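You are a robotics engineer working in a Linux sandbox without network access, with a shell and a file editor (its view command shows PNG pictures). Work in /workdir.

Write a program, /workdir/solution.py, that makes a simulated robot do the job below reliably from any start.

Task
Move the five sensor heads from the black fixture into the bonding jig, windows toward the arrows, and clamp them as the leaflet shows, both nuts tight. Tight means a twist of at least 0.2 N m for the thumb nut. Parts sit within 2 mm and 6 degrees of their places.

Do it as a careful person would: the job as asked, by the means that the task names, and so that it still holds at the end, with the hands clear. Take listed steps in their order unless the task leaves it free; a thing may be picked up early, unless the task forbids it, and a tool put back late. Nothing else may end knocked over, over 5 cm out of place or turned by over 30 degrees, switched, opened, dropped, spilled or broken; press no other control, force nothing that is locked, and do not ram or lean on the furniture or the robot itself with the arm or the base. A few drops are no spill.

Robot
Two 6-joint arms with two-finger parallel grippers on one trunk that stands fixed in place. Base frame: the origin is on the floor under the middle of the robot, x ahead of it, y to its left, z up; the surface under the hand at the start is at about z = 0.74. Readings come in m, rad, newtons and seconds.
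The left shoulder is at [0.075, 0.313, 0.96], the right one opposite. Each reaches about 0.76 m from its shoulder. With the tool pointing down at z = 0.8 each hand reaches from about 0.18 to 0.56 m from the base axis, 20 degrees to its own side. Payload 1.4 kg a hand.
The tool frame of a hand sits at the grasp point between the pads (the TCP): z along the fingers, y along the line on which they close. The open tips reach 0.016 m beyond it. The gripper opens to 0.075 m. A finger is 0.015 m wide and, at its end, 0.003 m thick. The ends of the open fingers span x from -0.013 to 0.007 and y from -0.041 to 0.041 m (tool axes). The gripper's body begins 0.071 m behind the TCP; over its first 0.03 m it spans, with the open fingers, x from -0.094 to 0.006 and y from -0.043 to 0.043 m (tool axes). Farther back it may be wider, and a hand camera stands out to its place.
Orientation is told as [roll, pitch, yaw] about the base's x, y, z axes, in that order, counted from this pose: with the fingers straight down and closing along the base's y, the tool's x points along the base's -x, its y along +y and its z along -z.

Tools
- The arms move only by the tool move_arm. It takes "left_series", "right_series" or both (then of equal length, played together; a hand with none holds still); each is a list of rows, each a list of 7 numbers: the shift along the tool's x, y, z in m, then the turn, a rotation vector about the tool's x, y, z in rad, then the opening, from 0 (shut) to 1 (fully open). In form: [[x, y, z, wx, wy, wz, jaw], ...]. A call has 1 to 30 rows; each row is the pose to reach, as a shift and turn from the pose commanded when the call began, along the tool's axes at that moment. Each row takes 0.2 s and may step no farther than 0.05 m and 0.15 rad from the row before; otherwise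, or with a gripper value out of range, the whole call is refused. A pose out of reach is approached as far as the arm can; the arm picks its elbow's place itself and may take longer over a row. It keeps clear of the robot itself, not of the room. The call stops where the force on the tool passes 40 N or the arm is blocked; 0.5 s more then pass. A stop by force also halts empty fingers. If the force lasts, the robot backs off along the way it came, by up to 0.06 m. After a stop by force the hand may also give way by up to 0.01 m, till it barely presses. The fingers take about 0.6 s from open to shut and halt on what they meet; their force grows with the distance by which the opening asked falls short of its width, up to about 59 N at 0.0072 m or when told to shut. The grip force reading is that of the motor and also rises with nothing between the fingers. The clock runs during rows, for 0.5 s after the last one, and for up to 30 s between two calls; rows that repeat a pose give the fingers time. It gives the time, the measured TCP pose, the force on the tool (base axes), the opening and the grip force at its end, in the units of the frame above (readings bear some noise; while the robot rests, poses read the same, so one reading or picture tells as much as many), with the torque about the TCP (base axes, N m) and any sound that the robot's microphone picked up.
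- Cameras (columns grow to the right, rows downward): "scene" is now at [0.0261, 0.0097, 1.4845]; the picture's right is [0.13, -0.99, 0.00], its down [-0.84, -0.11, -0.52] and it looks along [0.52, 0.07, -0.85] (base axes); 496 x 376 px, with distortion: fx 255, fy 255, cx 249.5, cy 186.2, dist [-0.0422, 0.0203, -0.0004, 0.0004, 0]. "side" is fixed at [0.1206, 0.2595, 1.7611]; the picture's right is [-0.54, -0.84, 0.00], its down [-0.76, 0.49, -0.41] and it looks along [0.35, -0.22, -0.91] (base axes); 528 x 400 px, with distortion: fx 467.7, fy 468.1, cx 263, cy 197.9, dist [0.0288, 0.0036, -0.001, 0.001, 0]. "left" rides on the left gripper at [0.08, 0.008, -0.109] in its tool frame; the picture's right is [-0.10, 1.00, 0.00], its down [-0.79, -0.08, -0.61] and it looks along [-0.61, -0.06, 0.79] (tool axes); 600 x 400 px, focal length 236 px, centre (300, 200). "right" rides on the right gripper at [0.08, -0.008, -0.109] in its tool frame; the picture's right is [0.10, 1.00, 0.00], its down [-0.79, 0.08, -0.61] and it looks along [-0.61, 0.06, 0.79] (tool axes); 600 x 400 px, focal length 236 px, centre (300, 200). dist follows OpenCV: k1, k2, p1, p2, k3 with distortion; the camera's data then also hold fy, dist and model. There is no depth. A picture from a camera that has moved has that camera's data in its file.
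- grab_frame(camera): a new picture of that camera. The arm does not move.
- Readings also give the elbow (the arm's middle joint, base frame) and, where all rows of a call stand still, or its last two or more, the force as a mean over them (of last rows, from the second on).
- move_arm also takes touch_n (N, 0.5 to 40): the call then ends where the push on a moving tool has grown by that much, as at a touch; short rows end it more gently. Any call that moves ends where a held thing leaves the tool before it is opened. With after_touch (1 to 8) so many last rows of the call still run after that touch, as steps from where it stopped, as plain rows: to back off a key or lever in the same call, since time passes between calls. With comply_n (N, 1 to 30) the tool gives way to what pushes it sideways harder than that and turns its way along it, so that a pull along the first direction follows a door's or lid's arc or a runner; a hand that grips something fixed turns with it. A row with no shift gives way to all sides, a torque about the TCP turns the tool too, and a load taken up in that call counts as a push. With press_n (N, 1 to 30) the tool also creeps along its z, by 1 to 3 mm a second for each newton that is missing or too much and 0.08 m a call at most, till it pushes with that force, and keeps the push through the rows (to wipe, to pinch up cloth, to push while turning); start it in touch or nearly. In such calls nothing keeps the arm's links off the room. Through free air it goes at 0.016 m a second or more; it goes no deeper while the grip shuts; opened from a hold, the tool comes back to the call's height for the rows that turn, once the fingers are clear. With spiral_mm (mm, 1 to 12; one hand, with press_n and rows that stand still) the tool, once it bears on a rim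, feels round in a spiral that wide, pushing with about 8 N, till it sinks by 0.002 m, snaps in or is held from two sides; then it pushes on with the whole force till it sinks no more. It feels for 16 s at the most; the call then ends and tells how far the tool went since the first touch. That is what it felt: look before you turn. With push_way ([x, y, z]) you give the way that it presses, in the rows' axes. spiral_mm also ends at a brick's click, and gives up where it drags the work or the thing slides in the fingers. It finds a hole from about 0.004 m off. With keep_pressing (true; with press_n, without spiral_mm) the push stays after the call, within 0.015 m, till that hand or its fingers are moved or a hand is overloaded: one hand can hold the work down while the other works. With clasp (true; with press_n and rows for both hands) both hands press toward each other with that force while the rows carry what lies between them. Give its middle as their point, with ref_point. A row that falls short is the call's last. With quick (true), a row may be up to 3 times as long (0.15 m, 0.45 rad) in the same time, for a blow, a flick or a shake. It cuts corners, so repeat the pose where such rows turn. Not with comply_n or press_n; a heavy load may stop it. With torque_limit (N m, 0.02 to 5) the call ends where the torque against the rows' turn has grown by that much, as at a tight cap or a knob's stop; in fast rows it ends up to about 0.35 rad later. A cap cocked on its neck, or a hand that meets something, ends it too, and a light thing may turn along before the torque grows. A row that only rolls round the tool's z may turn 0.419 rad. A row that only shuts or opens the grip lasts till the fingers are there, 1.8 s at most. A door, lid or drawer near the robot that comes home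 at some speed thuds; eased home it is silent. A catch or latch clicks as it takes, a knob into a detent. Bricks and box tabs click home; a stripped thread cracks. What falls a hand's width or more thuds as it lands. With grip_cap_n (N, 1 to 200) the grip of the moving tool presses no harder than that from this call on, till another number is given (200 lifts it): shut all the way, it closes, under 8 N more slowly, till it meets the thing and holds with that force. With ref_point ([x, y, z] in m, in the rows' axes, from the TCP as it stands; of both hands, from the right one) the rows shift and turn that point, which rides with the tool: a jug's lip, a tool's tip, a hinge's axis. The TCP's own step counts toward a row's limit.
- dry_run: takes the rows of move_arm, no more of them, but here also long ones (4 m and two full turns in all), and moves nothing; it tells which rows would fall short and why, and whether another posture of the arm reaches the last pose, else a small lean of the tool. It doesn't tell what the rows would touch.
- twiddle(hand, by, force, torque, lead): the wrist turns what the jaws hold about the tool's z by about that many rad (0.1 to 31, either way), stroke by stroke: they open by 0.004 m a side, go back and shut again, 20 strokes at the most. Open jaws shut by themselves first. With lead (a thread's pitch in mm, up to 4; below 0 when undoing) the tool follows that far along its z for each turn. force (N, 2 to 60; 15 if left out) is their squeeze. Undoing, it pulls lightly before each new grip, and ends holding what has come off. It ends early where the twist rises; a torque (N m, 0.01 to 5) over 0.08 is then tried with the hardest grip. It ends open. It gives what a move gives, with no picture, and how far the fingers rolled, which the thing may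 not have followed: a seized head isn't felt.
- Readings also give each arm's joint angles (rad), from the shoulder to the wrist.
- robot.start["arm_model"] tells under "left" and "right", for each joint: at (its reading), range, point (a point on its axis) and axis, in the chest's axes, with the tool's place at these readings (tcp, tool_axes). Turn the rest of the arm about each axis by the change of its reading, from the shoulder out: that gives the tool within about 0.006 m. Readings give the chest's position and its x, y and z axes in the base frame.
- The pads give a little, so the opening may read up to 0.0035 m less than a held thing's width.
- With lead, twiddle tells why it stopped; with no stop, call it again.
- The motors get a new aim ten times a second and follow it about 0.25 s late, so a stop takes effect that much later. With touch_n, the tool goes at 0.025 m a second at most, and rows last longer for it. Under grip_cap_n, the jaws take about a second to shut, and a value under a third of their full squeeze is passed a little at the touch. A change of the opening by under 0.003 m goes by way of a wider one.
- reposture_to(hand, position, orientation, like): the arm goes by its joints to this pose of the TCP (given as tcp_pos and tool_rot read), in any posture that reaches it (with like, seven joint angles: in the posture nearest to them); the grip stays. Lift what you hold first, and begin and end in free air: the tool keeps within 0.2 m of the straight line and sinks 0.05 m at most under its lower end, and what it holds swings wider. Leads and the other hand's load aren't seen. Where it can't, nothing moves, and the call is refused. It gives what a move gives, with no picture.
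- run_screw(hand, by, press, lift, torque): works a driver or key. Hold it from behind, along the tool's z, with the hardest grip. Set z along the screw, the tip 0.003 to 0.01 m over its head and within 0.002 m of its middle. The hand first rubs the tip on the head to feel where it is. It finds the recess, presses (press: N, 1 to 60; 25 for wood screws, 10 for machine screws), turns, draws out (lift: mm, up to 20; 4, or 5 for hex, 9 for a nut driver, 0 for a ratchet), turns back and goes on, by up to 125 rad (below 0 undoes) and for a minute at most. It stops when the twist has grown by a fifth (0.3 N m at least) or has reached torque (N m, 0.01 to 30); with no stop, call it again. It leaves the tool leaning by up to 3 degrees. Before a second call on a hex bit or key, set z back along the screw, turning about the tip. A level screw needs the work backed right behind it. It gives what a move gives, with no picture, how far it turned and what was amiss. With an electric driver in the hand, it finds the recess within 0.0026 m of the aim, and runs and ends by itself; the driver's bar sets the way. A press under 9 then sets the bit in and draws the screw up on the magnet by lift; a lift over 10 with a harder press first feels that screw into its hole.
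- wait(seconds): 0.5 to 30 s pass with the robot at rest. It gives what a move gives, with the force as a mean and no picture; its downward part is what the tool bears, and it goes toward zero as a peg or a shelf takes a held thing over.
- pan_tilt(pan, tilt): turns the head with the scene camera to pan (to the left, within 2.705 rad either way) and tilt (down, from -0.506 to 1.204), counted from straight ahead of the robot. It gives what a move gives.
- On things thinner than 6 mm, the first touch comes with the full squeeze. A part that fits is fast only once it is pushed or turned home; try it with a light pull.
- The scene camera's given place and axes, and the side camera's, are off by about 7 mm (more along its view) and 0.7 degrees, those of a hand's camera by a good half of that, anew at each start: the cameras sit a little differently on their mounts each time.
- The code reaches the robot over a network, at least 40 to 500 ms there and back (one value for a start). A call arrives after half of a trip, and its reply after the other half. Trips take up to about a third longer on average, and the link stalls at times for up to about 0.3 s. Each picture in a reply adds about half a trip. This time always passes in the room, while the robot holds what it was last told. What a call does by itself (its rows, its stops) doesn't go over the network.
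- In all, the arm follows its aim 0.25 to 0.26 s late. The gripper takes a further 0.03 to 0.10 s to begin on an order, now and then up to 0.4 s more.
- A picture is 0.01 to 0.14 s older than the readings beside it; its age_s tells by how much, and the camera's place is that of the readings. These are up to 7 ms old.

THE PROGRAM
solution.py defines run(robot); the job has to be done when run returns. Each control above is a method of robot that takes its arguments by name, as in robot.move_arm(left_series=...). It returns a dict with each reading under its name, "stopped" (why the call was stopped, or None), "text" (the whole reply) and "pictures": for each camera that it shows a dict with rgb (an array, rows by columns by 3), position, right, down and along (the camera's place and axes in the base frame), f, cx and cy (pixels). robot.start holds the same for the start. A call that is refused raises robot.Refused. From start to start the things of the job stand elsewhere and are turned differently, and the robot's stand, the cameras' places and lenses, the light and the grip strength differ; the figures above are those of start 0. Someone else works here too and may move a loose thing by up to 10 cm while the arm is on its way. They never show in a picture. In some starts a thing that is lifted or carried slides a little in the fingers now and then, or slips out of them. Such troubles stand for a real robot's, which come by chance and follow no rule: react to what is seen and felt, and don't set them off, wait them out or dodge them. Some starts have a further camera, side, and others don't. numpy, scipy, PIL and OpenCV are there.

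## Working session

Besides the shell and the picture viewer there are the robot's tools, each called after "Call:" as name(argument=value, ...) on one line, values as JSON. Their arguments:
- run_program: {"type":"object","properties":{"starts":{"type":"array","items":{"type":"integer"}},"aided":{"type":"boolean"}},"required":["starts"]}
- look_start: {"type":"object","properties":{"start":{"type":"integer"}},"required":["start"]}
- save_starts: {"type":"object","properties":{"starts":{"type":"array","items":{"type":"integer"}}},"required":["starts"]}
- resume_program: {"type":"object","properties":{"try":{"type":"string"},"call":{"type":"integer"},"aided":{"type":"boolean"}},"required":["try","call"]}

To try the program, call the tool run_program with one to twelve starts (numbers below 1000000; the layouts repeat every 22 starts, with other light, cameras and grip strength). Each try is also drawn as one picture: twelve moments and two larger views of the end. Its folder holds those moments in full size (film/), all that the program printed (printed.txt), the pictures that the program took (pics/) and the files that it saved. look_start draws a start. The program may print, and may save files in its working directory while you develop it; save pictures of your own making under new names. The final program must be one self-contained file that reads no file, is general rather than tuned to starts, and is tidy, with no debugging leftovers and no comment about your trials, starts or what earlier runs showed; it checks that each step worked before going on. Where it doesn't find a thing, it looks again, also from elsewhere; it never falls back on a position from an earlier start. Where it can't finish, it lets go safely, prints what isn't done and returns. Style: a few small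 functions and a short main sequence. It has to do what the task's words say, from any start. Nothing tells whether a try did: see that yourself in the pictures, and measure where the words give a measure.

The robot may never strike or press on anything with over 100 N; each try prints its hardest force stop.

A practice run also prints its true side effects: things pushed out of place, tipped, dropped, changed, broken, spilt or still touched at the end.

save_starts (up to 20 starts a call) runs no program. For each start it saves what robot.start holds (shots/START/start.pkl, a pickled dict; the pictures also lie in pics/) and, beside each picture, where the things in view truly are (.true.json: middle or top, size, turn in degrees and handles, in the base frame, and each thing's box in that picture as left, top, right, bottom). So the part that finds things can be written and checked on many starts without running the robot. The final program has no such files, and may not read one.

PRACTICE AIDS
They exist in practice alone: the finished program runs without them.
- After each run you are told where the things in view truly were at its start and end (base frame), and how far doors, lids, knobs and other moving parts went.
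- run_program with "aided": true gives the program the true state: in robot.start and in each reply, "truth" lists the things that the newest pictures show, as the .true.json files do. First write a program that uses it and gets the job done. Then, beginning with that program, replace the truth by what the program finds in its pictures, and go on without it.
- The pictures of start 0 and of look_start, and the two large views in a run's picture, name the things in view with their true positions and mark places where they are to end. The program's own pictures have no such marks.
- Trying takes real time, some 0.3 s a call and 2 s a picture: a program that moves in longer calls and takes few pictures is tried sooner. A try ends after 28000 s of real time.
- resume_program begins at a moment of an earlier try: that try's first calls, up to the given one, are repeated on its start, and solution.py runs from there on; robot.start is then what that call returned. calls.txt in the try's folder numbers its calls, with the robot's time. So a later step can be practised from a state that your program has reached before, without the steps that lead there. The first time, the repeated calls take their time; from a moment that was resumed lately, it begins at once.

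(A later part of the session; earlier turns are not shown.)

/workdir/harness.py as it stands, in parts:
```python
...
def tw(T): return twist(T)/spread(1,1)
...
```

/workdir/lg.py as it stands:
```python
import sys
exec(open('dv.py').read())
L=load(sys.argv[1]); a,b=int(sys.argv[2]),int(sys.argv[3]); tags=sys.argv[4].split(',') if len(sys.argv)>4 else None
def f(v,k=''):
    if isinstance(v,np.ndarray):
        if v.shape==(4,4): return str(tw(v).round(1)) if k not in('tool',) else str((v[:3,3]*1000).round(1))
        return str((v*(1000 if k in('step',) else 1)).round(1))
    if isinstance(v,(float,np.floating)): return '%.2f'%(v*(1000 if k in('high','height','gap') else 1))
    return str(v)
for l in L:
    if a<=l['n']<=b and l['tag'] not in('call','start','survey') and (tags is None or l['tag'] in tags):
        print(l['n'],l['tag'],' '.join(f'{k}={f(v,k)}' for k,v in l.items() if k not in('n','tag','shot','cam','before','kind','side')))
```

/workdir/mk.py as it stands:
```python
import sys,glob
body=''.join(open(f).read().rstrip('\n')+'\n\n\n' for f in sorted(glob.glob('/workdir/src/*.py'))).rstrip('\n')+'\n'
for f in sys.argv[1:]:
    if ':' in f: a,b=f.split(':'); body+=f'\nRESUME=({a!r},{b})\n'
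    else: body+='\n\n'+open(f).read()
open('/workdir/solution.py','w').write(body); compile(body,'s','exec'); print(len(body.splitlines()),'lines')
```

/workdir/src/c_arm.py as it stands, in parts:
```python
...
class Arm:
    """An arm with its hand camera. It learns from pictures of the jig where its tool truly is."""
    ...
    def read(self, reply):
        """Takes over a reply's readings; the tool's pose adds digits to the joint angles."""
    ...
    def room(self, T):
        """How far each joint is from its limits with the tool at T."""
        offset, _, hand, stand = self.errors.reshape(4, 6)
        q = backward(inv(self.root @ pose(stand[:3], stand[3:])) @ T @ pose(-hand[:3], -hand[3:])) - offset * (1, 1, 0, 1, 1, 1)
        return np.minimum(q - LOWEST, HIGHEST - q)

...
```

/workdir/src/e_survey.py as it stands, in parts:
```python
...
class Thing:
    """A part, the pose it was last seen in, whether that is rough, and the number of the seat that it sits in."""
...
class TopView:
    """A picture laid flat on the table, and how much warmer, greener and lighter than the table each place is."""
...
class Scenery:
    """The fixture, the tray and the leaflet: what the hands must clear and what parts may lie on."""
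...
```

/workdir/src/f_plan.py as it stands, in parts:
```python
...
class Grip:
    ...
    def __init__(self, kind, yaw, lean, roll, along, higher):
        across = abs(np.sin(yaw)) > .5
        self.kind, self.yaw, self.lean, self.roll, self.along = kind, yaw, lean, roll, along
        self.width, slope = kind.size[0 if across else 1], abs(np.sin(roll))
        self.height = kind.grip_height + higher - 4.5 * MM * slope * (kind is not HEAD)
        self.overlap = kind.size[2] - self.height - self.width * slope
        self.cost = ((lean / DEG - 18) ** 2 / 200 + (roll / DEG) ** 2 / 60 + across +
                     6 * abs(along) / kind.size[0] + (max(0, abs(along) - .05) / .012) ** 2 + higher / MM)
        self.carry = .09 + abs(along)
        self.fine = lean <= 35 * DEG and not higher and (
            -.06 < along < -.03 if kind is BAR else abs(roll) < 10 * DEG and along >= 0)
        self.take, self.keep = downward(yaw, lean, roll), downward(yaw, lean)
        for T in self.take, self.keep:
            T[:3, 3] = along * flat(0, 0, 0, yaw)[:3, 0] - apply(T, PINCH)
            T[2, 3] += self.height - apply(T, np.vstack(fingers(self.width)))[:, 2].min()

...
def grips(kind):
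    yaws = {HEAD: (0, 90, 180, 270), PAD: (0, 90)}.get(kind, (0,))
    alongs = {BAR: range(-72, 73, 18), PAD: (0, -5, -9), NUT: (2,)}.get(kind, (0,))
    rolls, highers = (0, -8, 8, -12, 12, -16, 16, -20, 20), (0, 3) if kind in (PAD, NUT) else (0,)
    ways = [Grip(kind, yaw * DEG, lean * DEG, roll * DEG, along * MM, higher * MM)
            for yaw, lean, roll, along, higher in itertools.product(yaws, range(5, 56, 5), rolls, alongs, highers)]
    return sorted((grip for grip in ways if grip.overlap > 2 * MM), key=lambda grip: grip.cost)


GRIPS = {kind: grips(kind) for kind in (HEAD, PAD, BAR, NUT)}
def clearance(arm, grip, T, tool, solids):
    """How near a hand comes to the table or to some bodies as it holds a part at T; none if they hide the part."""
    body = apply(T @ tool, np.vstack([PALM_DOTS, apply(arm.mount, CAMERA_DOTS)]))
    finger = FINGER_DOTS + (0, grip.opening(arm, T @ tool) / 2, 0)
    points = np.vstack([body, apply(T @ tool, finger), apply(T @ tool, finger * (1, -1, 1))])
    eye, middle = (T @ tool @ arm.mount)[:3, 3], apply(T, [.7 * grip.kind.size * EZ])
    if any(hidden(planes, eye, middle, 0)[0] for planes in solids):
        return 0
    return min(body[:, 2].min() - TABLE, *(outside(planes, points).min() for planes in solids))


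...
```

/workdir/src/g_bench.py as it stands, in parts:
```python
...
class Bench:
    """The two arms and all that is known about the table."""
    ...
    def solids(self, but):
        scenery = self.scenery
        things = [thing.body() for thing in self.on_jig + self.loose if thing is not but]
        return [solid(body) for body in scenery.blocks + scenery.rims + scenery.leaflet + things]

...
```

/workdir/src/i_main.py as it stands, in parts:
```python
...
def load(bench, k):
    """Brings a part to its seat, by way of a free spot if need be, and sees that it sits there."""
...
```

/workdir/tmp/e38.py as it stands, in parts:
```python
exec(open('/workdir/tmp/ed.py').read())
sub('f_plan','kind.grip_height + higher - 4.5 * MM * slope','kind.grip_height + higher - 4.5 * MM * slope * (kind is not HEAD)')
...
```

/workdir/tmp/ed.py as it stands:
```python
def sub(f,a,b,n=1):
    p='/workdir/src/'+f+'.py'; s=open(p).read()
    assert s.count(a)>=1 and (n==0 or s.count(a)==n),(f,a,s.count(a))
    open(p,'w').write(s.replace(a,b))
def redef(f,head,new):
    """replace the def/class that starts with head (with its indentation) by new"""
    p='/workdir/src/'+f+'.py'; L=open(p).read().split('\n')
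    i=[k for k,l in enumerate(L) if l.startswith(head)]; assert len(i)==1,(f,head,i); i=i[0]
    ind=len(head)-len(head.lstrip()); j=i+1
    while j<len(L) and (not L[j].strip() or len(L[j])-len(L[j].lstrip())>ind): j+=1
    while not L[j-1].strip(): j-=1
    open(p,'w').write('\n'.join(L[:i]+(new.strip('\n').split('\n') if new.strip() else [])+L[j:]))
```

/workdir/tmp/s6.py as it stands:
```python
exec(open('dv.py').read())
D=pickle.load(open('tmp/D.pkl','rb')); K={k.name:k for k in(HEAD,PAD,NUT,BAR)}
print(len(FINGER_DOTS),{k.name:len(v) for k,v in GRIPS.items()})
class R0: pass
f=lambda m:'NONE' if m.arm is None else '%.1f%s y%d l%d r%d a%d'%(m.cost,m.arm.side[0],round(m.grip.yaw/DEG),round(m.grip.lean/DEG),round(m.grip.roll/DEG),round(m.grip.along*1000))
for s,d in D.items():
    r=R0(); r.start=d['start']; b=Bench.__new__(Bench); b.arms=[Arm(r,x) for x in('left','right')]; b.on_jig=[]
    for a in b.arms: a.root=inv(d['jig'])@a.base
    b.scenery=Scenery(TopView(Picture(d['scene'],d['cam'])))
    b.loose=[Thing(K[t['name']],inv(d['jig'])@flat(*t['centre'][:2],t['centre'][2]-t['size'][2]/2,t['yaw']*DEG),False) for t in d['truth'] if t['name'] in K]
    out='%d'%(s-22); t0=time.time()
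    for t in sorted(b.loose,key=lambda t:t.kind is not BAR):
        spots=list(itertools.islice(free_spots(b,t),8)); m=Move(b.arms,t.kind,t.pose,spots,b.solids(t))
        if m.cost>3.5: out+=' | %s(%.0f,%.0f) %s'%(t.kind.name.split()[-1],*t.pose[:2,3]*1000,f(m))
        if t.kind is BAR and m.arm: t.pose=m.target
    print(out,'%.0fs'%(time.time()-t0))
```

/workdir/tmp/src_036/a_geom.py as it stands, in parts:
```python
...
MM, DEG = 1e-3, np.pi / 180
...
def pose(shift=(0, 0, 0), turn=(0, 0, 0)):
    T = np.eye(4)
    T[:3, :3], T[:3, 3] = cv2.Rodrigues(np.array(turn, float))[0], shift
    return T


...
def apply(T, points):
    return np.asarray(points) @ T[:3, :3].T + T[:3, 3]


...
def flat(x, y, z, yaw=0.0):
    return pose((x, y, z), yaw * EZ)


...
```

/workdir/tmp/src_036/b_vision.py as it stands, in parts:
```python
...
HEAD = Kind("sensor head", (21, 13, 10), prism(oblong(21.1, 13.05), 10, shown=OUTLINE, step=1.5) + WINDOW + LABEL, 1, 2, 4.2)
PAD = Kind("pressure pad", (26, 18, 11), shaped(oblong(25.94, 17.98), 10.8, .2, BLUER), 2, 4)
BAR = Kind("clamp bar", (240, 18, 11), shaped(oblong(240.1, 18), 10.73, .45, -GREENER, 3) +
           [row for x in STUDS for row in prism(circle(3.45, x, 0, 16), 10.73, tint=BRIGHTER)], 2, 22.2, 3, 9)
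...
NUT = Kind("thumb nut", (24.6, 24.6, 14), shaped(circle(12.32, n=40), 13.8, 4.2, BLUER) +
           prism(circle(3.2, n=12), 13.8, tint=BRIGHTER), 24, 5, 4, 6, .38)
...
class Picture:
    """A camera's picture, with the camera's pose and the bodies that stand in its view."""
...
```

```bash
cd /workdir && python3 lg.py 030_start25 0 400 plan,depth,shut,held,trouble | cut -c1-170 | head -40; cat > tmp/s7.py <<'E'
exec(open('tmp/s6.py').read().split('for s,d')[0])
d=D[25]
r=R0(); r.start=d['start']; b=Bench.__new__(Bench); b.arms=[Arm(r,x) for x in('left','right')]; b.on_jig=[]
for a in b.arms: a.root=inv(d['jig'])@a.base; print(a.root[:3,3])
b.scenery=Scenery(TopView(Picture(d['scene'],d['cam'])))
b.loose=[Thing(K[t['name']],inv(d['jig'])@flat(*t['centre'][:2],t['centre'][2]-t['size'][2]/2,t['yaw']*DEG),False) for t in d['truth'] if t['name'] in K]
for t in b.loose: print(t.kind.name,tw(t.pose).round(0))
print(tw(b.scenery.fixture))
t=min(b.loose,key=lambda t:norm(t.pose[:2,3]-(.029,.174))); so=b.solids(t); res=[]
for g in GRIPS[HEAD]:
    for a in b.arms:
        T=t.pose; room=a.room(T@g.take).min()
        if room>0: res.append((round(clearance(a,g,T,g.take,so)*1000,1),round(room,2),a.side,round(g.yaw/DEG),round(g.lean/DEG),round(g.roll/DEG)))
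for x in sorted(res,reverse=True)[:25]: print(*x)
E
python3 tmp/s7.py
```

```text
42 plan what=clamp bar at=[ 93.6 -35.1 -12.   -0.    0.   97.1] arm=left grip=y0 l35 r8 a-54 to=[-220.    0.  -12.   -0.   -0.  -90.] cost=5.20
52 depth high=1.06 miss=[ 1.  -0.5  0.5  1.1 -1.4 -0.2]
53 shut gap=17.50 force=47.40
53 held miss=[ 1.5 -0.8  1.1  1.  -1.3 -0.2] fixed=True
67 plan what=sensor head at=[  29.1  174.3    0.2    0.     0.  -177. ] arm=right grip=y270 l50 r-16 a0 to=[-160.   40.  -12.    0.    0.   90.] cost=12.23
77 depth high=-2.41 miss=[-2.7 -0.4 -0.5  2.1 -0.   1.4]
78 shut gap=20.30 force=25.70
78 held miss=[0.2 1.5 0.  1.7 0.4 1.7] fixed=True
90 plan what=sensor head at=[-154.9   46.3  -12.     0.     0.    89. ] arm=right grip=y0 l20 r0 a0 to=[  0.  -72.    3.8   0.    0.    0. ] cost=0.11
100 depth high=-0.04 miss=[-0.4 -0.   0.1  0.  -0.5 -0.1]
101 shut gap=11.90 force=21.00
101 held miss=[-0.2  0.1  0.5 -0.  -0.4 -0.1] fixed=True
132 plan what=sensor head at=[ 19.8 246.8  22.2  -0.   -0.  -89.4] arm=left grip=y0 l30 r0 a0 to=[  0.  -36.    3.8   0.    0.    0. ] cost=1.04
139 depth high=1.32 miss=[ 0.5 -0.5  1.2 -0.1 -0.5  0. ]
140 shut gap=11.90 force=22.20
140 held miss=[ 0.8 -0.7  1.8 -0.1 -0.6  0. ] fixed=True
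175 plan what=sensor head at=[ 19.9 286.   22.2  -0.    0.  -89.9] arm=left grip=y0 l25 r0 a0 to=[0.  0.  3.8 0.  0.  0. ] cost=0.59
181 depth high=1.39 miss=[ 0.9 -1.1  1.1  0.4 -0.4  0.3]
182 shut gap=12.30 force=24.00
182 held miss=[ 0.9 -0.6  1.2  0.3 -0.4  0.3] fixed=True
213 plan what=sensor head at=[ 19.6 324.3  22.2  -0.    0.  -89.7] arm=left grip=y0 l20 r0 a0 to=[ 0.  36.   3.8  0.   0.   0. ] cost=0.39
220 depth high=0.35 miss=[ 0.1 -0.7  0.3  0.5 -0.8 -0. ]
221 shut gap=12.30 force=20.50
221 held miss=[ 0.  -0.5  1.   0.5 -0.8  0. ] fixed=False
250 plan what=sensor head at=[ 20.2 362.3  22.2   0.    0.  -90.2] arm=left grip=y0 l15 r0 a0 to=[ 0.  72.   3.8  0.   0.   0. ] cost=0.44
261 depth high=-1.86 miss=[ 0.9  1.3 -2.2 -0.6 -0.7 -0.5]
262 shut gap=12.30 force=26.30
262 held miss=[ 0.   0.2 -1.1 -0.3 -0.7 -0.4] fixed=False
294 plan what=pressure pad at=[-152.6 -116.   -12.     0.    -0.   148.9] arm=right grip=y0 l20 r0 a0 to=[  0.  -72.    9.8   0.    0.    0. ] cost=0.20
299 depth high=-0.02 miss=[-0.9 -0.1  0.3  0.4 -0.7 -0.2]
300 shut gap=17.10 force=23.40
300 held miss=[-0.8 -0.3  0.5  0.4 -0.7 -0.2] fixed=True
331 plan what=pressure pad at=[-123.6   -1.4  -12.    -0.    -0.   119.2] arm=right grip=y0 l20 r0 a0 to=[  0.  -36.    9.8   0.    0.    0. ] cost=0.28
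340 depth high=-2.13 miss=[-0.5 -0.5 -2.1  0.2 -0.7 -0.1]
341 shut gap=17.10 force=26.70
341 held miss=[-1.3  0.5 -1.4  0.1 -0.6 -0.1] fixed=True
380 plan what=pressure pad at=[-181.1 -206.2  -12.    -0.    -0.  -110.8] arm=right grip=y0 l20 r0 a0 to=[0.  0.  9.8 0.  0.  0. ] cost=0.32
385 depth high=-0.15 miss=[-0.2  0.5 -0.1 -0.8 -0.6 -0.5]
386 shut gap=17.10 force=27.10
386 held miss=[ 0.3  0.3  0.1 -0.7 -0.5 -0.3] fixed=False
590 {'sensor head': 220, 'pressure pad': 792, 'clamp bar': 891, 'thumb nut': 154}
[-0.44  0.3   0.21]
[-0.44 -0.3   0.21]
sensor head [ 20. 363.  22.   0.   0. -90.]
pressure pad [-124.   -2.  -12.    0.    0.  119.]
sensor head [ 20. 324.  22.   0.   0. -90.]
pressure pad [ 186. -162.  -12.   -0.   -0. -143.]
sensor head [ 20. 285.  22.   0.   0. -90.]
pressure pad [-181. -207.  -12.    0.    0.   70.]
sensor head [ 20. 246.  22.   0.   0. -90.]
pressure pad [ 144. -191.  -12.    0.    0.  -83.]
sensor head [  29.  174.    0.   -0.   -0. -177.]
pressure pad [-152. -116.  -12.    0.    0.  149.]
clamp bar [ 93. -35. -12.   0.   0. -83.]
thumb nut [ -48. -261.   -8.    0.    0.   59.]
thumb nut [  26. -462.  -12.    0.    0.  -22.]
[ 17.87 283.81  -0.03   0.02   0.18 179.99]
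2.4 0.06 right 270 55 -8
2.4 0.04 right 270 55 0
2.3 0.04 right 270 55 8
2.1 0.04 right 270 50 -8
2.0 0.04 right 270 50 8
2.0 0.04 right 270 50 0
1.8 0.04 right 270 45 -8
1.7 0.04 right 270 45 0
1.6 0.04 right 270 45 8
1.0 0.04 right 270 40 -8
0.6 0.04 right 270 40 8
0.6 0.04 right 270 40 0
0.3 0.04 right 270 35 -8
0 0.8 left 90 15 8
0 0.79 left 90 10 8
0 0.78 left 90 20 8
0 0.75 left 90 25 8
0 0.73 left 90 5 8
0 0.72 left 90 30 8
0 0.71 left 90 30 0
0 0.7 left 90 35 8
0 0.69 left 90 35 0
0 0.67 left 90 40 8
0 0.67 left 90 40 0
0 0.67 left 90 25 0
```

```bash
cd /workdir && cat > tmp/e39.py <<'E'
exec(open('/workdir/tmp/ed.py').read())
sub('f_plan','''    rolls, highers = (0, -8, 8, -12, 12, -16, 16, -20, 20), (0, 3) if kind in (PAD, NUT) else (0,)
''','''    rolls, highers = (0, -8, 8, -12, 12, -16, 16, -20, 20), {HEAD: (0, -2.4), BAR: (0,)}.get(kind, (0, 3))
''')
sub('f_plan','+ higher / MM)','+ abs(higher) / MM)')
sub('f_plan','''    points = np.vstack([body, apply(T @ tool, finger), apply(T @ tool, finger * (1, -1, 1))])
''','''    points = np.vstack([body, apply(T @ tool, finger), apply(T @ tool, finger * (1, -1, 1))])
    points[:, 2] = points[:, 2].clip(T[2, 3] + 2 * MM)
''')
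E
python3 tmp/e39.py; python3 tmp/s6.py
```

```text
590 {'sensor head': 572, 'pressure pad': 792, 'clamp bar': 891, 'thumb nut': 154}
0 | nut(138,33) 4.2l y0 l45 r0 a2 1s
1 | bar(98,38) 9.6l y0 l40 r16 a-54 | pad(154,-29) 18.7r y90 l50 r8 a-9 2s
2 | pad(135,-107) 5.2r y90 l45 r0 a0 1s
3 | bar(93,-35) 5.3l y0 l35 r8 a-54 | pad(186,-162) 4.6r y0 l45 r0 a0 | head(29,174) 15.0r y270 l50 r-16 a0 2s
4 | pad(194,-348) 6.0r y0 l45 r-8 a0 2s
5 1s
6 1s
7 1s
8 | bar(82,134) 6.7l y0 l25 r16 a0 | pad(157,-119) 7.0r y0 l50 r8 a0 | nut(161,-217) 5.6r y0 l45 r0 a2 2s
9 1s
10 1s
11 | bar(141,-61) 9.9l y0 l40 r16 a-54 | pad(159,-220) 3.8r y90 l40 r0 a0 2s
12 | bar(131,-32) 8.4l y0 l35 r16 a-54 | pad(173,-203) 4.0r y0 l40 r-8 a0 1s
13 1s
14 | bar(141,57) 5.7l y0 l30 r12 a-54 1s
15 | nut(108,-36) 6.2l y0 l50 r0 a2 | nut(157,-314) 4.7r y0 l45 r0 a2 2s
16 | pad(164,-13) 8.6r y90 l45 r0 a-9 1s
17 | bar(110,92) 4.5l y0 l25 r12 a0 1s
18 | bar(133,95) 9.6l y0 l20 r20 a0 1s
19 | bar(139,-109) 7.0r y0 l30 r-16 a-36 1s
20 1s
21 | bar(107,52) 4.8l y0 l30 r12 a0 | nut(221,-239) 6.7r y0 l50 r0 a2 2s
```

```bash
cd /workdir && ls runs | grep -E "start(3|25|47)$"; ls shots | tr '\n' ' '; python3 - <<'E'
import pickle,glob
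for f in sorted(glob.glob('/workdir/shots/*/start.pkl')):
    import json
    js=glob.glob(f.replace('start.pkl','pics/*scene*.true.json'))
    if not js: continue
    t=json.load(open(js[0])); t=t if isinstance(t,list) else t.get('things',t)
    z=[round(x['centre'][2]*1000) for x in t if x['name']=='sensor head']
    if z!=[779]*5: print(f,z)
E
```

```text
003_start3
013_start25
029_start3
030_start25
0 1 10 11 12 13 14 15 16 17 18 19 2 20 21 3 4 5 6 7 8 9 /workdir/shots/3/start.pkl [779, 779, 779, 779, 757]
```

```bash
cd /workdir && python3 mk.py harness.py && grep -n "strays\|park(but" src/*.py
```

```text
1527 lines
src/i_main.py:27:    strays = [thing for thing in bench.on_jig if thing.kind is kind and thing.seat is None]
src/i_main.py:31:    for thing in strays + alike:
src/i_main.py:33:            if thing not in strays:
src/i_main.py:64:    """Checks the strays, and the heads and pads that nothing lies on."""
```

Call:
run_program(starts=[74,84,69,67,68,82,86,77,78,81,87,85], aided=true)

```text
start 74: the program ran to its end; ended at 2591 s after 1189 calls; force stops 0; side effects: none; picture: runs/037_start74/film.png
truly, at the start (base frame, m): sensor head middle [0.57, 0.363, 0.779], turned -90.0 degrees; pressure pad middle [0.454, 0.044, 0.745], turned 177.0 degrees; sensor head middle [0.57, 0.324, 0.779], turned -90.0 degrees; pressure pad middle [0.45, -0.073, 0.745], turned 167.0 degrees; sensor head middle [0.57, 0.285, 0.779], turned -90.0 degrees; pressure pad middle [0.707, -0.119, 0.745], turned 0.0 degrees; sensor head middle [0.57, 0.246, 0.779], turned -90.0 degrees; pressure pad middle [0.374, -0.405, 0.745], turned 7.0 degrees; sensor head middle [0.57, 0.207, 0.779], turned -90.0 degrees; pressure pad middle [0.388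, -0.151, 0.745], turned 178.0 degrees; clamp bar middle [0.632, 0.133, 0.745], turned -93.0 degrees; thumb nut middle [0.506, -0.301, 0.751], turned 40.0 degrees; thumb nut middle [0.711, -0.218, 0.747], turned -130.0 degrees; kitting tray middle [0.554, -0.278, 0.744], turned -93.0 degrees
truly, at the end (base frame, m): sensor head middle [0.55, 0.072, 0.761], turned 0.0 degrees; pressure pad middle [0.55, -0.036, 0.767], turned -180.0 degrees; sensor head middle [0.55, 0.036, 0.761], turned 0.0 degrees; pressure pad middle [0.55, -0.072, 0.767], turned 180.0 degrees; sensor head middle [0.55, 0.0, 0.761], turned 0.0 degrees; pressure pad middle [0.55, 0.0, 0.767], turned 0.0 degrees; sensor head middle [0.55, -0.036, 0.761], turned 0.0 degrees; pressure pad middle [0.55, 0.072, 0.767], turned 0.0 degrees; sensor head middle [0.55, -0.072, 0.761], turned 0.0 degrees; pressure pad middle [0.55, 0.036, 0.767], turned 179.0 degrees; clamp bar middle [0.549, 0.0, 0.779], turned -90.0 degrees; thumb nut middle [0.55, -0.108, 0.791], turned 11.0 degrees; thumb nut middle [0.55, 0.108, 0.791], turned -120.0 degrees
Done: five sensor heads are clamped in the jig, and both nuts are tight.

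start 84: the program ran to its end; ended at 2347 s after 1174 calls; force stops 0; side effects: none; picture: runs/037_start84/film.png
truly, at the start (base frame, m): sensor head middle [0.52, 0.363, 0.779], turned -90.0 degrees; pressure pad middle [0.365, 0.041, 0.745], turned 176.0 degrees; sensor head middle [0.52, 0.324, 0.779], turned -90.0 degrees; pressure pad middle [0.317, -0.356, 0.745], turned -83.0 degrees; sensor head middle [0.52, 0.285, 0.779], turned -90.0 degrees; pressure pad middle [0.381, -0.093, 0.745], turned -91.0 degrees; sensor head middle [0.52, 0.246, 0.779], turned -90.0 degrees; pressure pad middle [0.543, -0.326, 0.749], turned 49.0 degrees; sensor head middle [0.52, 0.207, 0.779], turned -90.0 degrees; pressure pad middle [0.362, -0.308, 0.745], turned 152.0 degrees; clamp bar middle [0.633, 0.095, 0.745], turned 77.0 degrees; thumb nut middle [0.654, -0.194, 0.747], turned -31.0 degrees; thumb nut middle [0.394, -0.038, 0.747], turned 74.0 degrees; kitting tray middle [0.525, -0.325, 0.744], turned -88.0 degrees
truly, at the end (base frame, m): sensor head middle [0.5, 0.072, 0.761], turned 0.0 degrees; pressure pad middle [0.5, -0.036, 0.767], turned -180.0 degrees; sensor head middle [0.5, 0.036, 0.761], turned 0.0 degrees; pressure pad middle [0.5, 0.036, 0.767], turned 0.0 degrees; sensor head middle [0.5, 0.0, 0.761], turned 0.0 degrees; pressure pad middle [0.5, -0.072, 0.767], turned -180.0 degrees; sensor head middle [0.5, -0.036, 0.761], turned 0.0 degrees; pressure pad middle [0.5, 0.072, 0.767], turned 0.0 degrees; sensor head middle [0.5, -0.072, 0.761], turned 0.0 degrees; pressure pad middle [0.5, 0.0, 0.767], turned 180.0 degrees; clamp bar middle [0.499, 0.001, 0.779], turned 90.0 degrees; thumb nut middle [0.5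, 0.108, 0.791], turned -11.0 degrees; thumb nut middle [0.5, -0.108, 0.791], turned 10.0 degrees
T 406 the pressure pad is not where it was
T 837 the thumb nut does not go into its seat
Done: five sensor heads are clamped in the jig, and both nuts are tight.

start 69: the program ran to its end; ended at 2571 s after 1301 calls; force stops 0; side effects: none; picture: runs/037_start69/film.png
truly, at the start (base frame, m): sensor head middle [0.52, 0.363, 0.779], turned -90.0 degrees; pressure pad middle [0.376, -0.001, 0.745], turned 119.0 degrees; sensor head middle [0.52, 0.324, 0.779], turned -90.0 degrees; pressure pad middle [0.686, -0.162, 0.745], turned -143.0 degrees; sensor head middle [0.52, 0.285, 0.779], turned -90.0 degrees; pressure pad middle [0.319, -0.207, 0.745], turned 70.0 degrees; sensor head middle [0.52, 0.246, 0.779], turned -90.0 degrees; pressure pad middle [0.644, -0.191, 0.745], turned -83.0 degrees; sensor head middle [0.529, 0.174, 0.757], turned -177.0 degrees; pressure pad middle [0.348, -0.116, 0.745], turned 149.0 degrees; clamp bar middle [0.593, -0.035, 0.745], turned -83.0 degrees; thumb nut middle [0.452, -0.261, 0.751], turned 59.0 degrees; thumb nut middle [0.526, -0.461, 0.747], turned -22.0 degrees; kitting tray middle [0.505, -0.305, 0.744], turned -90.0 degrees; leaflet middle [0.734, 0.104, 0.873], turned -91.0 degrees
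truly, at the end (base frame, m): sensor head middle [0.5, 0.072, 0.761], turned 0.0 degrees; pressure pad middle [0.5, -0.036, 0.767], turned 0.0 degrees; sensor head middle [0.5, 0.036, 0.761], turned 0.0 degrees; pressure pad middle [0.5, 0.0, 0.767], turned 180.0 degrees; sensor head middle [0.5, 0.0, 0.761], turned 0.0 degrees; pressure pad middle [0.5, 0.037, 0.767], turned 0.0 degrees; sensor head middle [0.5, -0.036, 0.761], turned 0.0 degrees; pressure pad middle [0.5, 0.072, 0.767], turned 0.0 degrees; sensor head middle [0.5, -0.072, 0.761], turned 0.0 degrees; pressure pad middle [0.5, -0.071, 0.767], turned 180.0 degrees; clamp bar middle [0.499, 0.0, 0.779], turned -90.0 degrees; thumb nut middle [0.5, -0.108, 0.791], turned 45.0 degrees; thumb nut middle [0.5, 0.108, 0.791], turned -1.0 degrees
T 151 the sensor head is not where it was
T 962 the thumb nut does not go into its seat
Done: five sensor heads are clamped in the jig, and both nuts are tight.

start 67: the program ran to its end; ended at 2390 s after 1076 calls; force stops 1, the hardest at 40 N; side effects: none; picture: runs/037_start67/film.png
truly, at the start (base frame, m): sensor head middle [0.57, 0.363, 0.779], turned -90.0 degrees; pressure pad middle [0.44, 0.002, 0.745], turned -19.0 degrees; sensor head middle [0.57, 0.324, 0.779], turned -90.0 degrees; pressure pad middle [0.704, -0.029, 0.745], turned -81.0 degrees; sensor head middle [0.57, 0.285, 0.779], turned -90.0 degrees; pressure pad middle [0.461, -0.247, 0.745], turned 63.0 degrees; sensor head middle [0.57, 0.246, 0.779], turned -90.0 degrees; pressure pad middle [0.545, -0.223, 0.749], turned 83.0 degrees; sensor head middle [0.57, 0.207, 0.779], turned -90.0 degrees; pressure pad middle [0.56, -0.366, 0.749],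 turned -46.0 degrees; clamp bar middle [0.648, 0.038, 0.745], turned -85.0 degrees; thumb nut middle [0.661, -0.126, 0.747], turned 128.0 degrees; thumb nut middle [0.384, -0.114, 0.747], turned -159.0 degrees; kitting tray middle [0.575, -0.321, 0.744], turned -92.0 degrees
truly, at the end (base frame, m): sensor head middle [0.55, 0.072, 0.761], turned 0.0 degrees; pressure pad middle [0.55, -0.071, 0.767], turned 0.0 degrees; sensor head middle [0.55, 0.036, 0.761], turned 0.0 degrees; pressure pad middle [0.55, -0.036, 0.767], turned 0.0 degrees; sensor head middle [0.55, 0.0, 0.761], turned 0.0 degrees; pressure pad middle [0.55, 0.036, 0.767], turned 0.0 degrees; sensor head middle [0.55, -0.036, 0.761], turned 0.0 degrees; pressure pad middle [0.55, 0.0, 0.767], turned 0.0 degrees; sensor head middle [0.55, -0.072, 0.761], turned 0.0 degrees; pressure pad middle [0.55, 0.072, 0.767], turned 0.0 degrees; clamp bar middle [0.549, 0.001, 0.779], turned -90.0 degrees; thumb nut middle [0.55, 0.108, 0.791], turned 151.0 degrees; thumb nut middle [0.55, -0.108, 0.791], turned 149.0 degrees
T 73 the right arm stopped: stopped in row 15 (right hand): the force on th
T 509 the pressure pad is not where it was
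Done: five sensor heads are clamped in the jig, and both nuts are tight.

start 68: the program ran to its end; ended at 1698 s after 802 calls; force stops 0; side effects: none; picture: runs/037_start68/film.png
truly, at the start (base frame, m): sensor head middle [0.52, 0.463, 0.779], turned -90.0 degrees; pressure pad middle [0.265, -0.097, 0.745], turned 159.0 degrees; sensor head middle [0.52, 0.424, 0.779], turned -90.0 degrees; pressure pad middle [0.62, 0.082, 0.745], turned -101.0 degrees; sensor head middle [0.52, 0.385, 0.779], turned -90.0 degrees; pressure pad middle [0.583, -0.045, 0.745], turned 147.0 degrees; sensor head middle [0.52, 0.346, 0.779], turned -90.0 degrees; pressure pad middle [0.635, -0.007, 0.745], turned 130.0 degrees; sensor head middle [0.52, 0.307, 0.779], turned -90.0 degrees; pressure pad middle [0.312, -0.001, 0.745], turned -102.0 degrees; clamp bar middle [0.364, 0.323, 0.745], turned -92.0 degrees; thumb nut middle [0.673, -0.181, 0.747], turned -60.0 degrees; thumb nut middle [0.34, 0.086, 0.747], turned 134.0 degrees; kitting tray middle [0.505, -0.205, 0.744], turned -90.0 degrees
truly, at the end (base frame, m): sensor head middle [0.5, 0.172, 0.761], turned 0.0 degrees; pressure pad middle [0.265, -0.097, 0.745], turned 159.0 degrees; sensor head middle [0.5, 0.136, 0.761], turned 0.0 degrees; pressure pad middle [0.5, 0.1, 0.767], turned 180.0 degrees; sensor head middle [0.5, 0.1, 0.761], turned 0.0 degrees; pressure pad middle [0.5, 0.136, 0.767], turned 180.0 degrees; sensor head middle [0.5, 0.064, 0.761], turned 0.0 degrees; pressure pad middle [0.5, 0.028, 0.767], turned 180.0 degrees; sensor head middle [0.5, 0.028, 0.761], turned 0.0 degrees; pressure pad middle [0.5, 0.064, 0.767], turned 0.0 degrees; clamp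 bar middle [0.364, 0.323, 0.745], turned -92.0 degrees; thumb nut middle [0.673, -0.181, 0.747], turned -60.0 degrees; thumb nut middle [0.34, 0.086, 0.747], turned 134.0 degrees
T 486 the left arm stopped: out of reach
T 522 the left arm stopped: out of reach
T 558 the left arm stopped: out of reach
T 594 the left arm stopped: out of reach
T 630 the left arm stopped: out of reach
T 666 the left arm stopped: out of reach
T 702 the left arm stopped: out of reach
T 738 the left arm stopped: out of reach
T 774 the left arm stopped: out of reach
Not done (no pressure pad comes to its seat): 1 x pressure pad not in place; 1 x clamp bar not in place; 2 x thumb nut not in place; the nuts are not both tight.

start 82: the program ran to its end; ended at 1981 s after 1034 calls; force stops 0; side effects: none; picture: runs/037_start82/film.png
truly, at the start (base frame, m): sensor head middle [0.52, 0.363, 0.779], turned -90.0 degrees; pressure pad middle [0.429, -0.362, 0.745], turned -23.0 degrees; sensor head middle [0.52, 0.324, 0.779], turned -90.0 degrees; pressure pad middle [0.588, -0.156, 0.745], turned -95.0 degrees; sensor head middle [0.52, 0.285, 0.779], turned -90.0 degrees; pressure pad middle [0.455, -0.305, 0.745], turned 12.0 degrees; sensor head middle [0.52, 0.246, 0.779], turned -90.0 degrees; pressure pad middle [0.664, -0.013, 0.745], turned 111.0 degrees; sensor head middle [0.52, 0.207, 0.779], turned -90.0 degrees; pressure pad middle [0.4, -0.141, 0.745], turned -90.0 degrees; clamp bar middle [0.302, 0.088, 0.745], turned 76.0 degrees; thumb nut middle [0.357, -0.079, 0.747], turned 24.0 degrees; thumb nut middle [0.574, -0.257, 0.751], turned 125.0 degrees; kitting tray middle [0.542, -0.353, 0.744], turned -90.0 degrees
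truly, at the end (base frame, m): sensor head middle [0.5, 0.072, 0.761], turned 0.0 degrees; pressure pad middle [0.5, 0.073, 0.767], turned 0.0 degrees; sensor head middle [0.5, 0.036, 0.761], turned 0.0 degrees; pressure pad middle [0.5, 0.0, 0.767], turned -180.0 degrees; sensor head middle [0.5, 0.0, 0.761], turned 0.0 degrees; pressure pad middle [0.5, 0.036, 0.767], turned 0.0 degrees; sensor head middle [0.5, -0.036, 0.761], turned 0.0 degrees; pressure pad middle [0.5, -0.036, 0.767], turned 180.0 degrees; sensor head middle [0.5, -0.072, 0.761], turned 0.0 degrees; pressure pad middle [0.5, -0.072, 0.767], turned 179.0 degrees; clamp bar middle [0.5, -0.001, 0.779], turned 90.0 degrees; thumb nut middle [0.5, -0.108, 0.791], turned -14.0 degrees; thumb nut middle [0.5, 0.108, 0.791], turned 136.0 degrees; kitting tray middle [0.542, -0.353, 0.744], turned -90.0 degrees
T 697 the thumb nut is not to be seen between the fingers
Done: five sensor heads are clamped in the jig, and both nuts are tight.

start 86: the program ran to its end; ended at 2015 s after 1003 calls; force stops 0; side effects: none; picture: runs/037_start86/film.png
truly, at the start (base frame, m): sensor head middle [0.52, 0.413, 0.779], turned -90.0 degrees; pressure pad middle [0.415, -0.031, 0.745], turned -151.0 degrees; sensor head middle [0.52, 0.374, 0.779], turned -90.0 degrees; pressure pad middle [0.586, -0.106, 0.745], turned -14.0 degrees; sensor head middle [0.52, 0.335, 0.779], turned -90.0 degrees; pressure pad middle [0.318, -0.089, 0.745], turned -93.0 degrees; sensor head middle [0.52, 0.296, 0.779], turned -90.0 degrees; pressure pad middle [0.633, -0.151, 0.745], turned 166.0 degrees; sensor head middle [0.52, 0.257, 0.779], turned -90.0 degrees; pressure pad middle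 [0.538, -0.203, 0.749], turned 64.0 degrees; clamp bar middle [0.61, 0.117, 0.745], turned -81.0 degrees; thumb nut middle [0.524, -0.337, 0.751], turned 24.0 degrees; thumb nut middle [0.299, -0.329, 0.747], turned 78.0 degrees; kitting tray middle [0.505, -0.255, 0.744], turned -90.0 degrees
truly, at the end (base frame, m): sensor head middle [0.5, 0.122, 0.761], turned 0.0 degrees; pressure pad middle [0.5, -0.022, 0.767], turned 180.0 degrees; sensor head middle [0.5, 0.086, 0.761], turned 0.0 degrees; pressure pad middle [0.5, 0.05, 0.767], turned -1.0 degrees; sensor head middle [0.5, 0.05, 0.761], turned 0.0 degrees; pressure pad middle [0.5, 0.014, 0.767], turned 0.0 degrees; sensor head middle [0.5, 0.014, 0.761], turned 0.0 degrees; pressure pad middle [0.5, 0.122, 0.767], turned -180.0 degrees; sensor head middle [0.5, -0.022, 0.761], turned 0.0 degrees; pressure pad middle [0.5, 0.086, 0.767], turned 0.0 degrees; clamp bar middle [0.5, 0.05, 0.779], turned -90.0 degrees; thumb nut middle [0.5, 0.158, 0.791], turned 77.0 degrees; thumb nut middle [0.5, -0.058, 0.791], turned 35.0 degrees
Done: five sensor heads are clamped in the jig, and both nuts are tight.

start 77: the program ran to its end; ended at 2181 s after 1040 calls; force stops 0; side effects: none; picture: runs/037_start77/film.png
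truly, at the start (base frame, m): sensor head middle [0.52, 0.413, 0.779], turned -90.0 degrees; pressure pad middle [0.385, 0.046, 0.745], turned 173.0 degrees; sensor head middle [0.52, 0.374, 0.779], turned -90.0 degrees; pressure pad middle [0.585, -0.031, 0.745], turned -141.0 degrees; sensor head middle [0.52, 0.335, 0.779], turned -90.0 degrees; pressure pad middle [0.404, -0.396, 0.745], turned 17.0 degrees; sensor head middle [0.52, 0.296, 0.779], turned -90.0 degrees; pressure pad middle [0.315, -0.065, 0.745], turned 102.0 degrees; sensor head middle [0.52, 0.257, 0.779], turned -90.0 degrees; pressure pad middle [0.659, -0.171, 0.745], turned -106.0 degrees; clamp bar middle [0.641, -0.012, 0.745], turned -84.0 degrees; thumb nut middle [0.537, -0.352, 0.751], turned 158.0 degrees; thumb nut middle [0.526, -0.409, 0.747], turned 161.0 degrees; kitting tray middle [0.505, -0.255, 0.744], turned -90.0 degrees
truly, at the end (base frame, m): sensor head middle [0.5, 0.122, 0.761], turned 0.0 degrees; pressure pad middle [0.5, 0.014, 0.767], turned -180.0 degrees; sensor head middle [0.5, 0.086, 0.761], turned 0.0 degrees; pressure pad middle [0.5, 0.086, 0.767], turned 180.0 degrees; sensor head middle [0.5, 0.05, 0.761], turned 0.0 degrees; pressure pad middle [0.5, 0.122, 0.767], turned 0.0 degrees; sensor head middle [0.5, 0.014, 0.761], turned 0.0 degrees; pressure pad middle [0.5, 0.05, 0.767], turned 180.0 degrees; sensor head middle [0.5, -0.022, 0.761], turned 0.0 degrees; pressure pad middle [0.5, -0.022, 0.767], turned 0.0 degrees; clamp bar middle [0.5, 0.05, 0.779], turned -90.0 degrees; thumb nut middle [0.5, -0.058, 0.791], turned 153.0 degrees; thumb nut middle [0.5, 0.158, 0.791], turned -146.0 degrees
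Done: five sensor heads are clamped in the jig, and both nuts are tight.

start 78: the program ran to its end; ended at 2110 s after 865 calls; force stops 0; side effects: none; picture: runs/037_start78/film.png
truly, at the start (base frame, m): sensor head middle [0.52, 0.413, 0.779], turned -90.0 degrees; pressure pad middle [0.361, 0.028, 0.745], turned 15.0 degrees; sensor head middle [0.52, 0.374, 0.779], turned -90.0 degrees; pressure pad middle [0.582, -0.062, 0.745], turned -137.0 degrees; sensor head middle [0.52, 0.335, 0.779], turned -90.0 degrees; pressure pad middle [0.574, -0.346, 0.749], turned -150.0 degrees; sensor head middle [0.52, 0.296, 0.779], turned -90.0 degrees; pressure pad middle [0.673, -0.153, 0.745], turned -138.0 degrees; sensor head middle [0.52, 0.257, 0.779], turned -90.0 degrees; pressure pad middle [0.365, -0.083, 0.745], turned 21.0 degrees; clamp bar middle [0.631, 0.017, 0.745], turned -87.0 degrees; thumb nut middle [0.304, -0.155, 0.747], turned 136.0 degrees; thumb nut middle [0.463, -0.437, 0.747], turned -81.0 degrees; kitting tray middle [0.526, -0.264, 0.744], turned -90.0 degrees
truly, at the end (base frame, m): sensor head middle [0.5, 0.122, 0.761], turned 0.0 degrees; pressure pad middle [0.5, 0.014, 0.767], turned 0.0 degrees; sensor head middle [0.5, 0.086, 0.761], turned 0.0 degrees; pressure pad middle [0.589, -0.062, 0.745], turned -134.0 degrees; sensor head middle [0.5, 0.05, 0.761], turned 0.0 degrees; pressure pad middle [0.5, 0.086, 0.767], turned 180.0 degrees; sensor head middle [0.5, 0.014, 0.761], turned 0.0 degrees; pressure pad middle [0.5, -0.022, 0.767], turned 180.0 degrees; sensor head middle [0.5, -0.022, 0.761], turned 0.0 degrees; pressure pad middle [0.5, 0.05, 0.767], turned 0.0 degrees; clamp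 bar middle [0.562, 0.014, 0.749], turned -89.0 degrees; thumb nut middle [0.304, -0.155, 0.747], turned 136.0 degrees; thumb nut middle [0.463, -0.437, 0.747], turned -81.0 degrees
T 54 the left arm stopped: stopped in row 16 (left hand): the held thing le
T 96 no hand can take the sensor head where it lies
T 106 STRAY clamp bar [ -4.8 -63.7   4.    0.    0.  -87.8] False
T 120 the fingers did not shut on the sensor head
T 531 the pressure pad is not where it was
T 569 the pressure pad is not where it was
T 607 the pressure pad is not where it was
T 645 the pressure pad is not where it was
T 683 the pressure pad is not where it was
T 721 the pressure pad is not where it was
T 759 the pressure pad is not where it was
T 797 the pressure pad is not where it was
T 835 the pressure pad is not where it was
Not done (no pressure pad comes to its seat): 1 x pressure pad not in place; 1 x clamp bar not in place; 2 x thumb nut not in place; the nuts are not both tight.

start 81: the program ran to its end; ended at 2426 s after 1013 calls; force stops 0; side effects: none; picture: runs/037_start81/film.png
truly, at the start (base frame, m): sensor head middle [0.57, 0.413, 0.779], turned -90.0 degrees; pressure pad middle [0.44, -0.444, 0.745], turned 139.0 degrees; sensor head middle [0.57, 0.374, 0.779], turned -90.0 degrees; pressure pad middle [0.549, -0.364, 0.749], turned 7.0 degrees; sensor head middle [0.57, 0.335, 0.779], turned -90.0 degrees; pressure pad middle [0.416, -0.26, 0.745], turned 54.0 degrees; sensor head middle [0.57, 0.296, 0.779], turned -90.0 degrees; pressure pad middle [0.402, -0.117, 0.745], turned 119.0 degrees; sensor head middle [0.57, 0.257, 0.779], turned -90.0 degrees; pressure pad middle [0.413, -0.01, 0.745], turned -166.0 degrees; clamp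 bar middle [0.428, 0.233, 0.745], turned 55.0 degrees; thumb nut middle [0.658, 0.014, 0.747], turned 16.0 degrees; thumb nut middle [0.707, -0.264, 0.747], turned 114.0 degrees; kitting tray middle [0.555, -0.255, 0.744], turned -90.0 degrees
truly, at the end (base frame, m): sensor head middle [0.55, 0.122, 0.761], turned 0.0 degrees; pressure pad middle [0.55, 0.122, 0.767], turned -180.0 degrees; sensor head middle [0.55, 0.086, 0.761], turned 0.0 degrees; pressure pad middle [0.55, 0.086, 0.767], turned 0.0 degrees; sensor head middle [0.55, 0.05, 0.761], turned 0.0 degrees; pressure pad middle [0.55, 0.05, 0.767], turned 0.0 degrees; sensor head middle [0.55, 0.014, 0.761], turned 0.0 degrees; pressure pad middle [0.55, 0.014, 0.767], turned -180.0 degrees; sensor head middle [0.55, -0.022, 0.761], turned 0.0 degrees; pressure pad middle [0.55, -0.022, 0.767], turned 180.0 degrees; clamp bar middle [0.549, 0.049, 0.779], turned -90.0 degrees; thumb nut middle [0.55, 0.158, 0.791], turned -8.0 degrees; thumb nut middle [0.55, -0.058, 0.791], turned 100.0 degrees
Done: five sensor heads are clamped in the jig, and both nuts are tight.

start 87: the program ran to its end; ended at 2126 s after 997 calls; force stops 0; side effects: none; picture: runs/037_start87/film.png
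truly, at the start (base frame, m): sensor head middle [0.52, 0.413, 0.779], turned -90.0 degrees; pressure pad middle [0.39, 0.041, 0.745], turned -79.0 degrees; sensor head middle [0.52, 0.374, 0.779], turned -90.0 degrees; pressure pad middle [0.35, -0.308, 0.745], turned -68.0 degrees; sensor head middle [0.52, 0.335, 0.779], turned -90.0 degrees; pressure pad middle [0.504, -0.251, 0.749], turned -156.0 degrees; sensor head middle [0.52, 0.296, 0.779], turned -90.0 degrees; pressure pad middle [0.407, -0.377, 0.745], turned 51.0 degrees; sensor head middle [0.52, 0.257, 0.779], turned -90.0 degrees; pressure pad middle [0.35, -0.37, 0.745], turned -83.0 degrees; clamp bar middle [0.607, 0.102, 0.745], turned -94.0 degrees; thumb nut middle [0.721, -0.189, 0.747], turned -104.0 degrees; thumb nut middle [0.298, -0.022, 0.747], turned -160.0 degrees; kitting tray middle [0.532, -0.281, 0.744], turned -90.0 degrees
truly, at the end (base frame, m): sensor head middle [0.5, 0.122, 0.761], turned 0.0 degrees; pressure pad middle [0.5, -0.022, 0.767], turned -180.0 degrees; sensor head middle [0.5, 0.086, 0.761], turned 0.0 degrees; pressure pad middle [0.5, 0.05, 0.767], turned 0.0 degrees; sensor head middle [0.5, 0.05, 0.761], turned 0.0 degrees; pressure pad middle [0.5, 0.014, 0.767], turned -180.0 degrees; sensor head middle [0.5, 0.014, 0.761], turned 0.0 degrees; pressure pad middle [0.5, 0.122, 0.767], turned 0.0 degrees; pressure pad middle [0.5, 0.086, 0.767], turned 0.0 degrees; clamp bar middle [0.5, 0.05, 0.779], turned -90.0 degrees; thumb nut middle [0.5, -0.058, 0.791], turned -118.0 degrees; thumb nut middle [0.5, 0.158, 0.791], turned -153.0 degrees
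Done: five sensor heads are clamped in the jig, and both nuts are tight.

start 85: the program ran to its end; ended at 1982 s after 1034 calls; force stops 0; side effects: none; picture: runs/037_start85/film.png
truly, at the start (base frame, m): sensor head middle [0.52, 0.363, 0.779], turned -90.0 degrees; pressure pad middle [0.653, -0.39, 0.745], turned -35.0 degrees; sensor head middle [0.52, 0.324, 0.779], turned -90.0 degrees; pressure pad middle [0.396, -0.319, 0.745], turned 177.0 degrees; sensor head middle [0.52, 0.285, 0.779], turned -90.0 degrees; pressure pad middle [0.411, 0.049, 0.745], turned 45.0 degrees; sensor head middle [0.52, 0.246, 0.779], turned -90.0 degrees; pressure pad middle [0.354, -0.023, 0.745], turned -35.0 degrees; sensor head middle [0.52, 0.207, 0.779], turned -90.0 degrees; pressure pad middle [0.49, -0.337, 0.749], turned -122.0 degrees; clamp bar middle [0.639, -0.109, 0.745], turned 87.0 degrees; thumb nut middle [0.313, -0.22, 0.747], turned -15.0 degrees; thumb nut middle [0.292, -0.282, 0.747], turned -18.0 degrees; kitting tray middle [0.505, -0.305, 0.744], turned -90.0 degrees
truly, at the end (base frame, m): sensor head middle [0.5, 0.072, 0.761], turned 0.0 degrees; pressure pad middle [0.5, 0.073, 0.767], turned 0.0 degrees; sensor head middle [0.5, 0.036, 0.761], turned 0.0 degrees; pressure pad middle [0.5, 0.0, 0.767], turned 180.0 degrees; sensor head middle [0.5, 0.0, 0.761], turned 0.0 degrees; pressure pad middle [0.5, -0.036, 0.767], turned 0.0 degrees; sensor head middle [0.5, -0.036, 0.761], turned 0.0 degrees; pressure pad middle [0.5, -0.072, 0.767], turned -1.0 degrees; sensor head middle [0.5, -0.072, 0.761], turned 0.0 degrees; pressure pad middle [0.5, 0.036, 0.767], turned 180.0 degrees; clamp bar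 middle [0.5, 0.0, 0.779], turned 90.0 degrees; thumb nut middle [0.5, -0.108, 0.791], turned -29.0 degrees; thumb nut middle [0.5, 0.108, 0.791], turned 75.0 degrees
T 40 the clamp bar is not where it was
T 681 the thumb nut is not to be seen between the fingers
Done: five sensor heads are clamped in the jig, and both nuts are tight.
```

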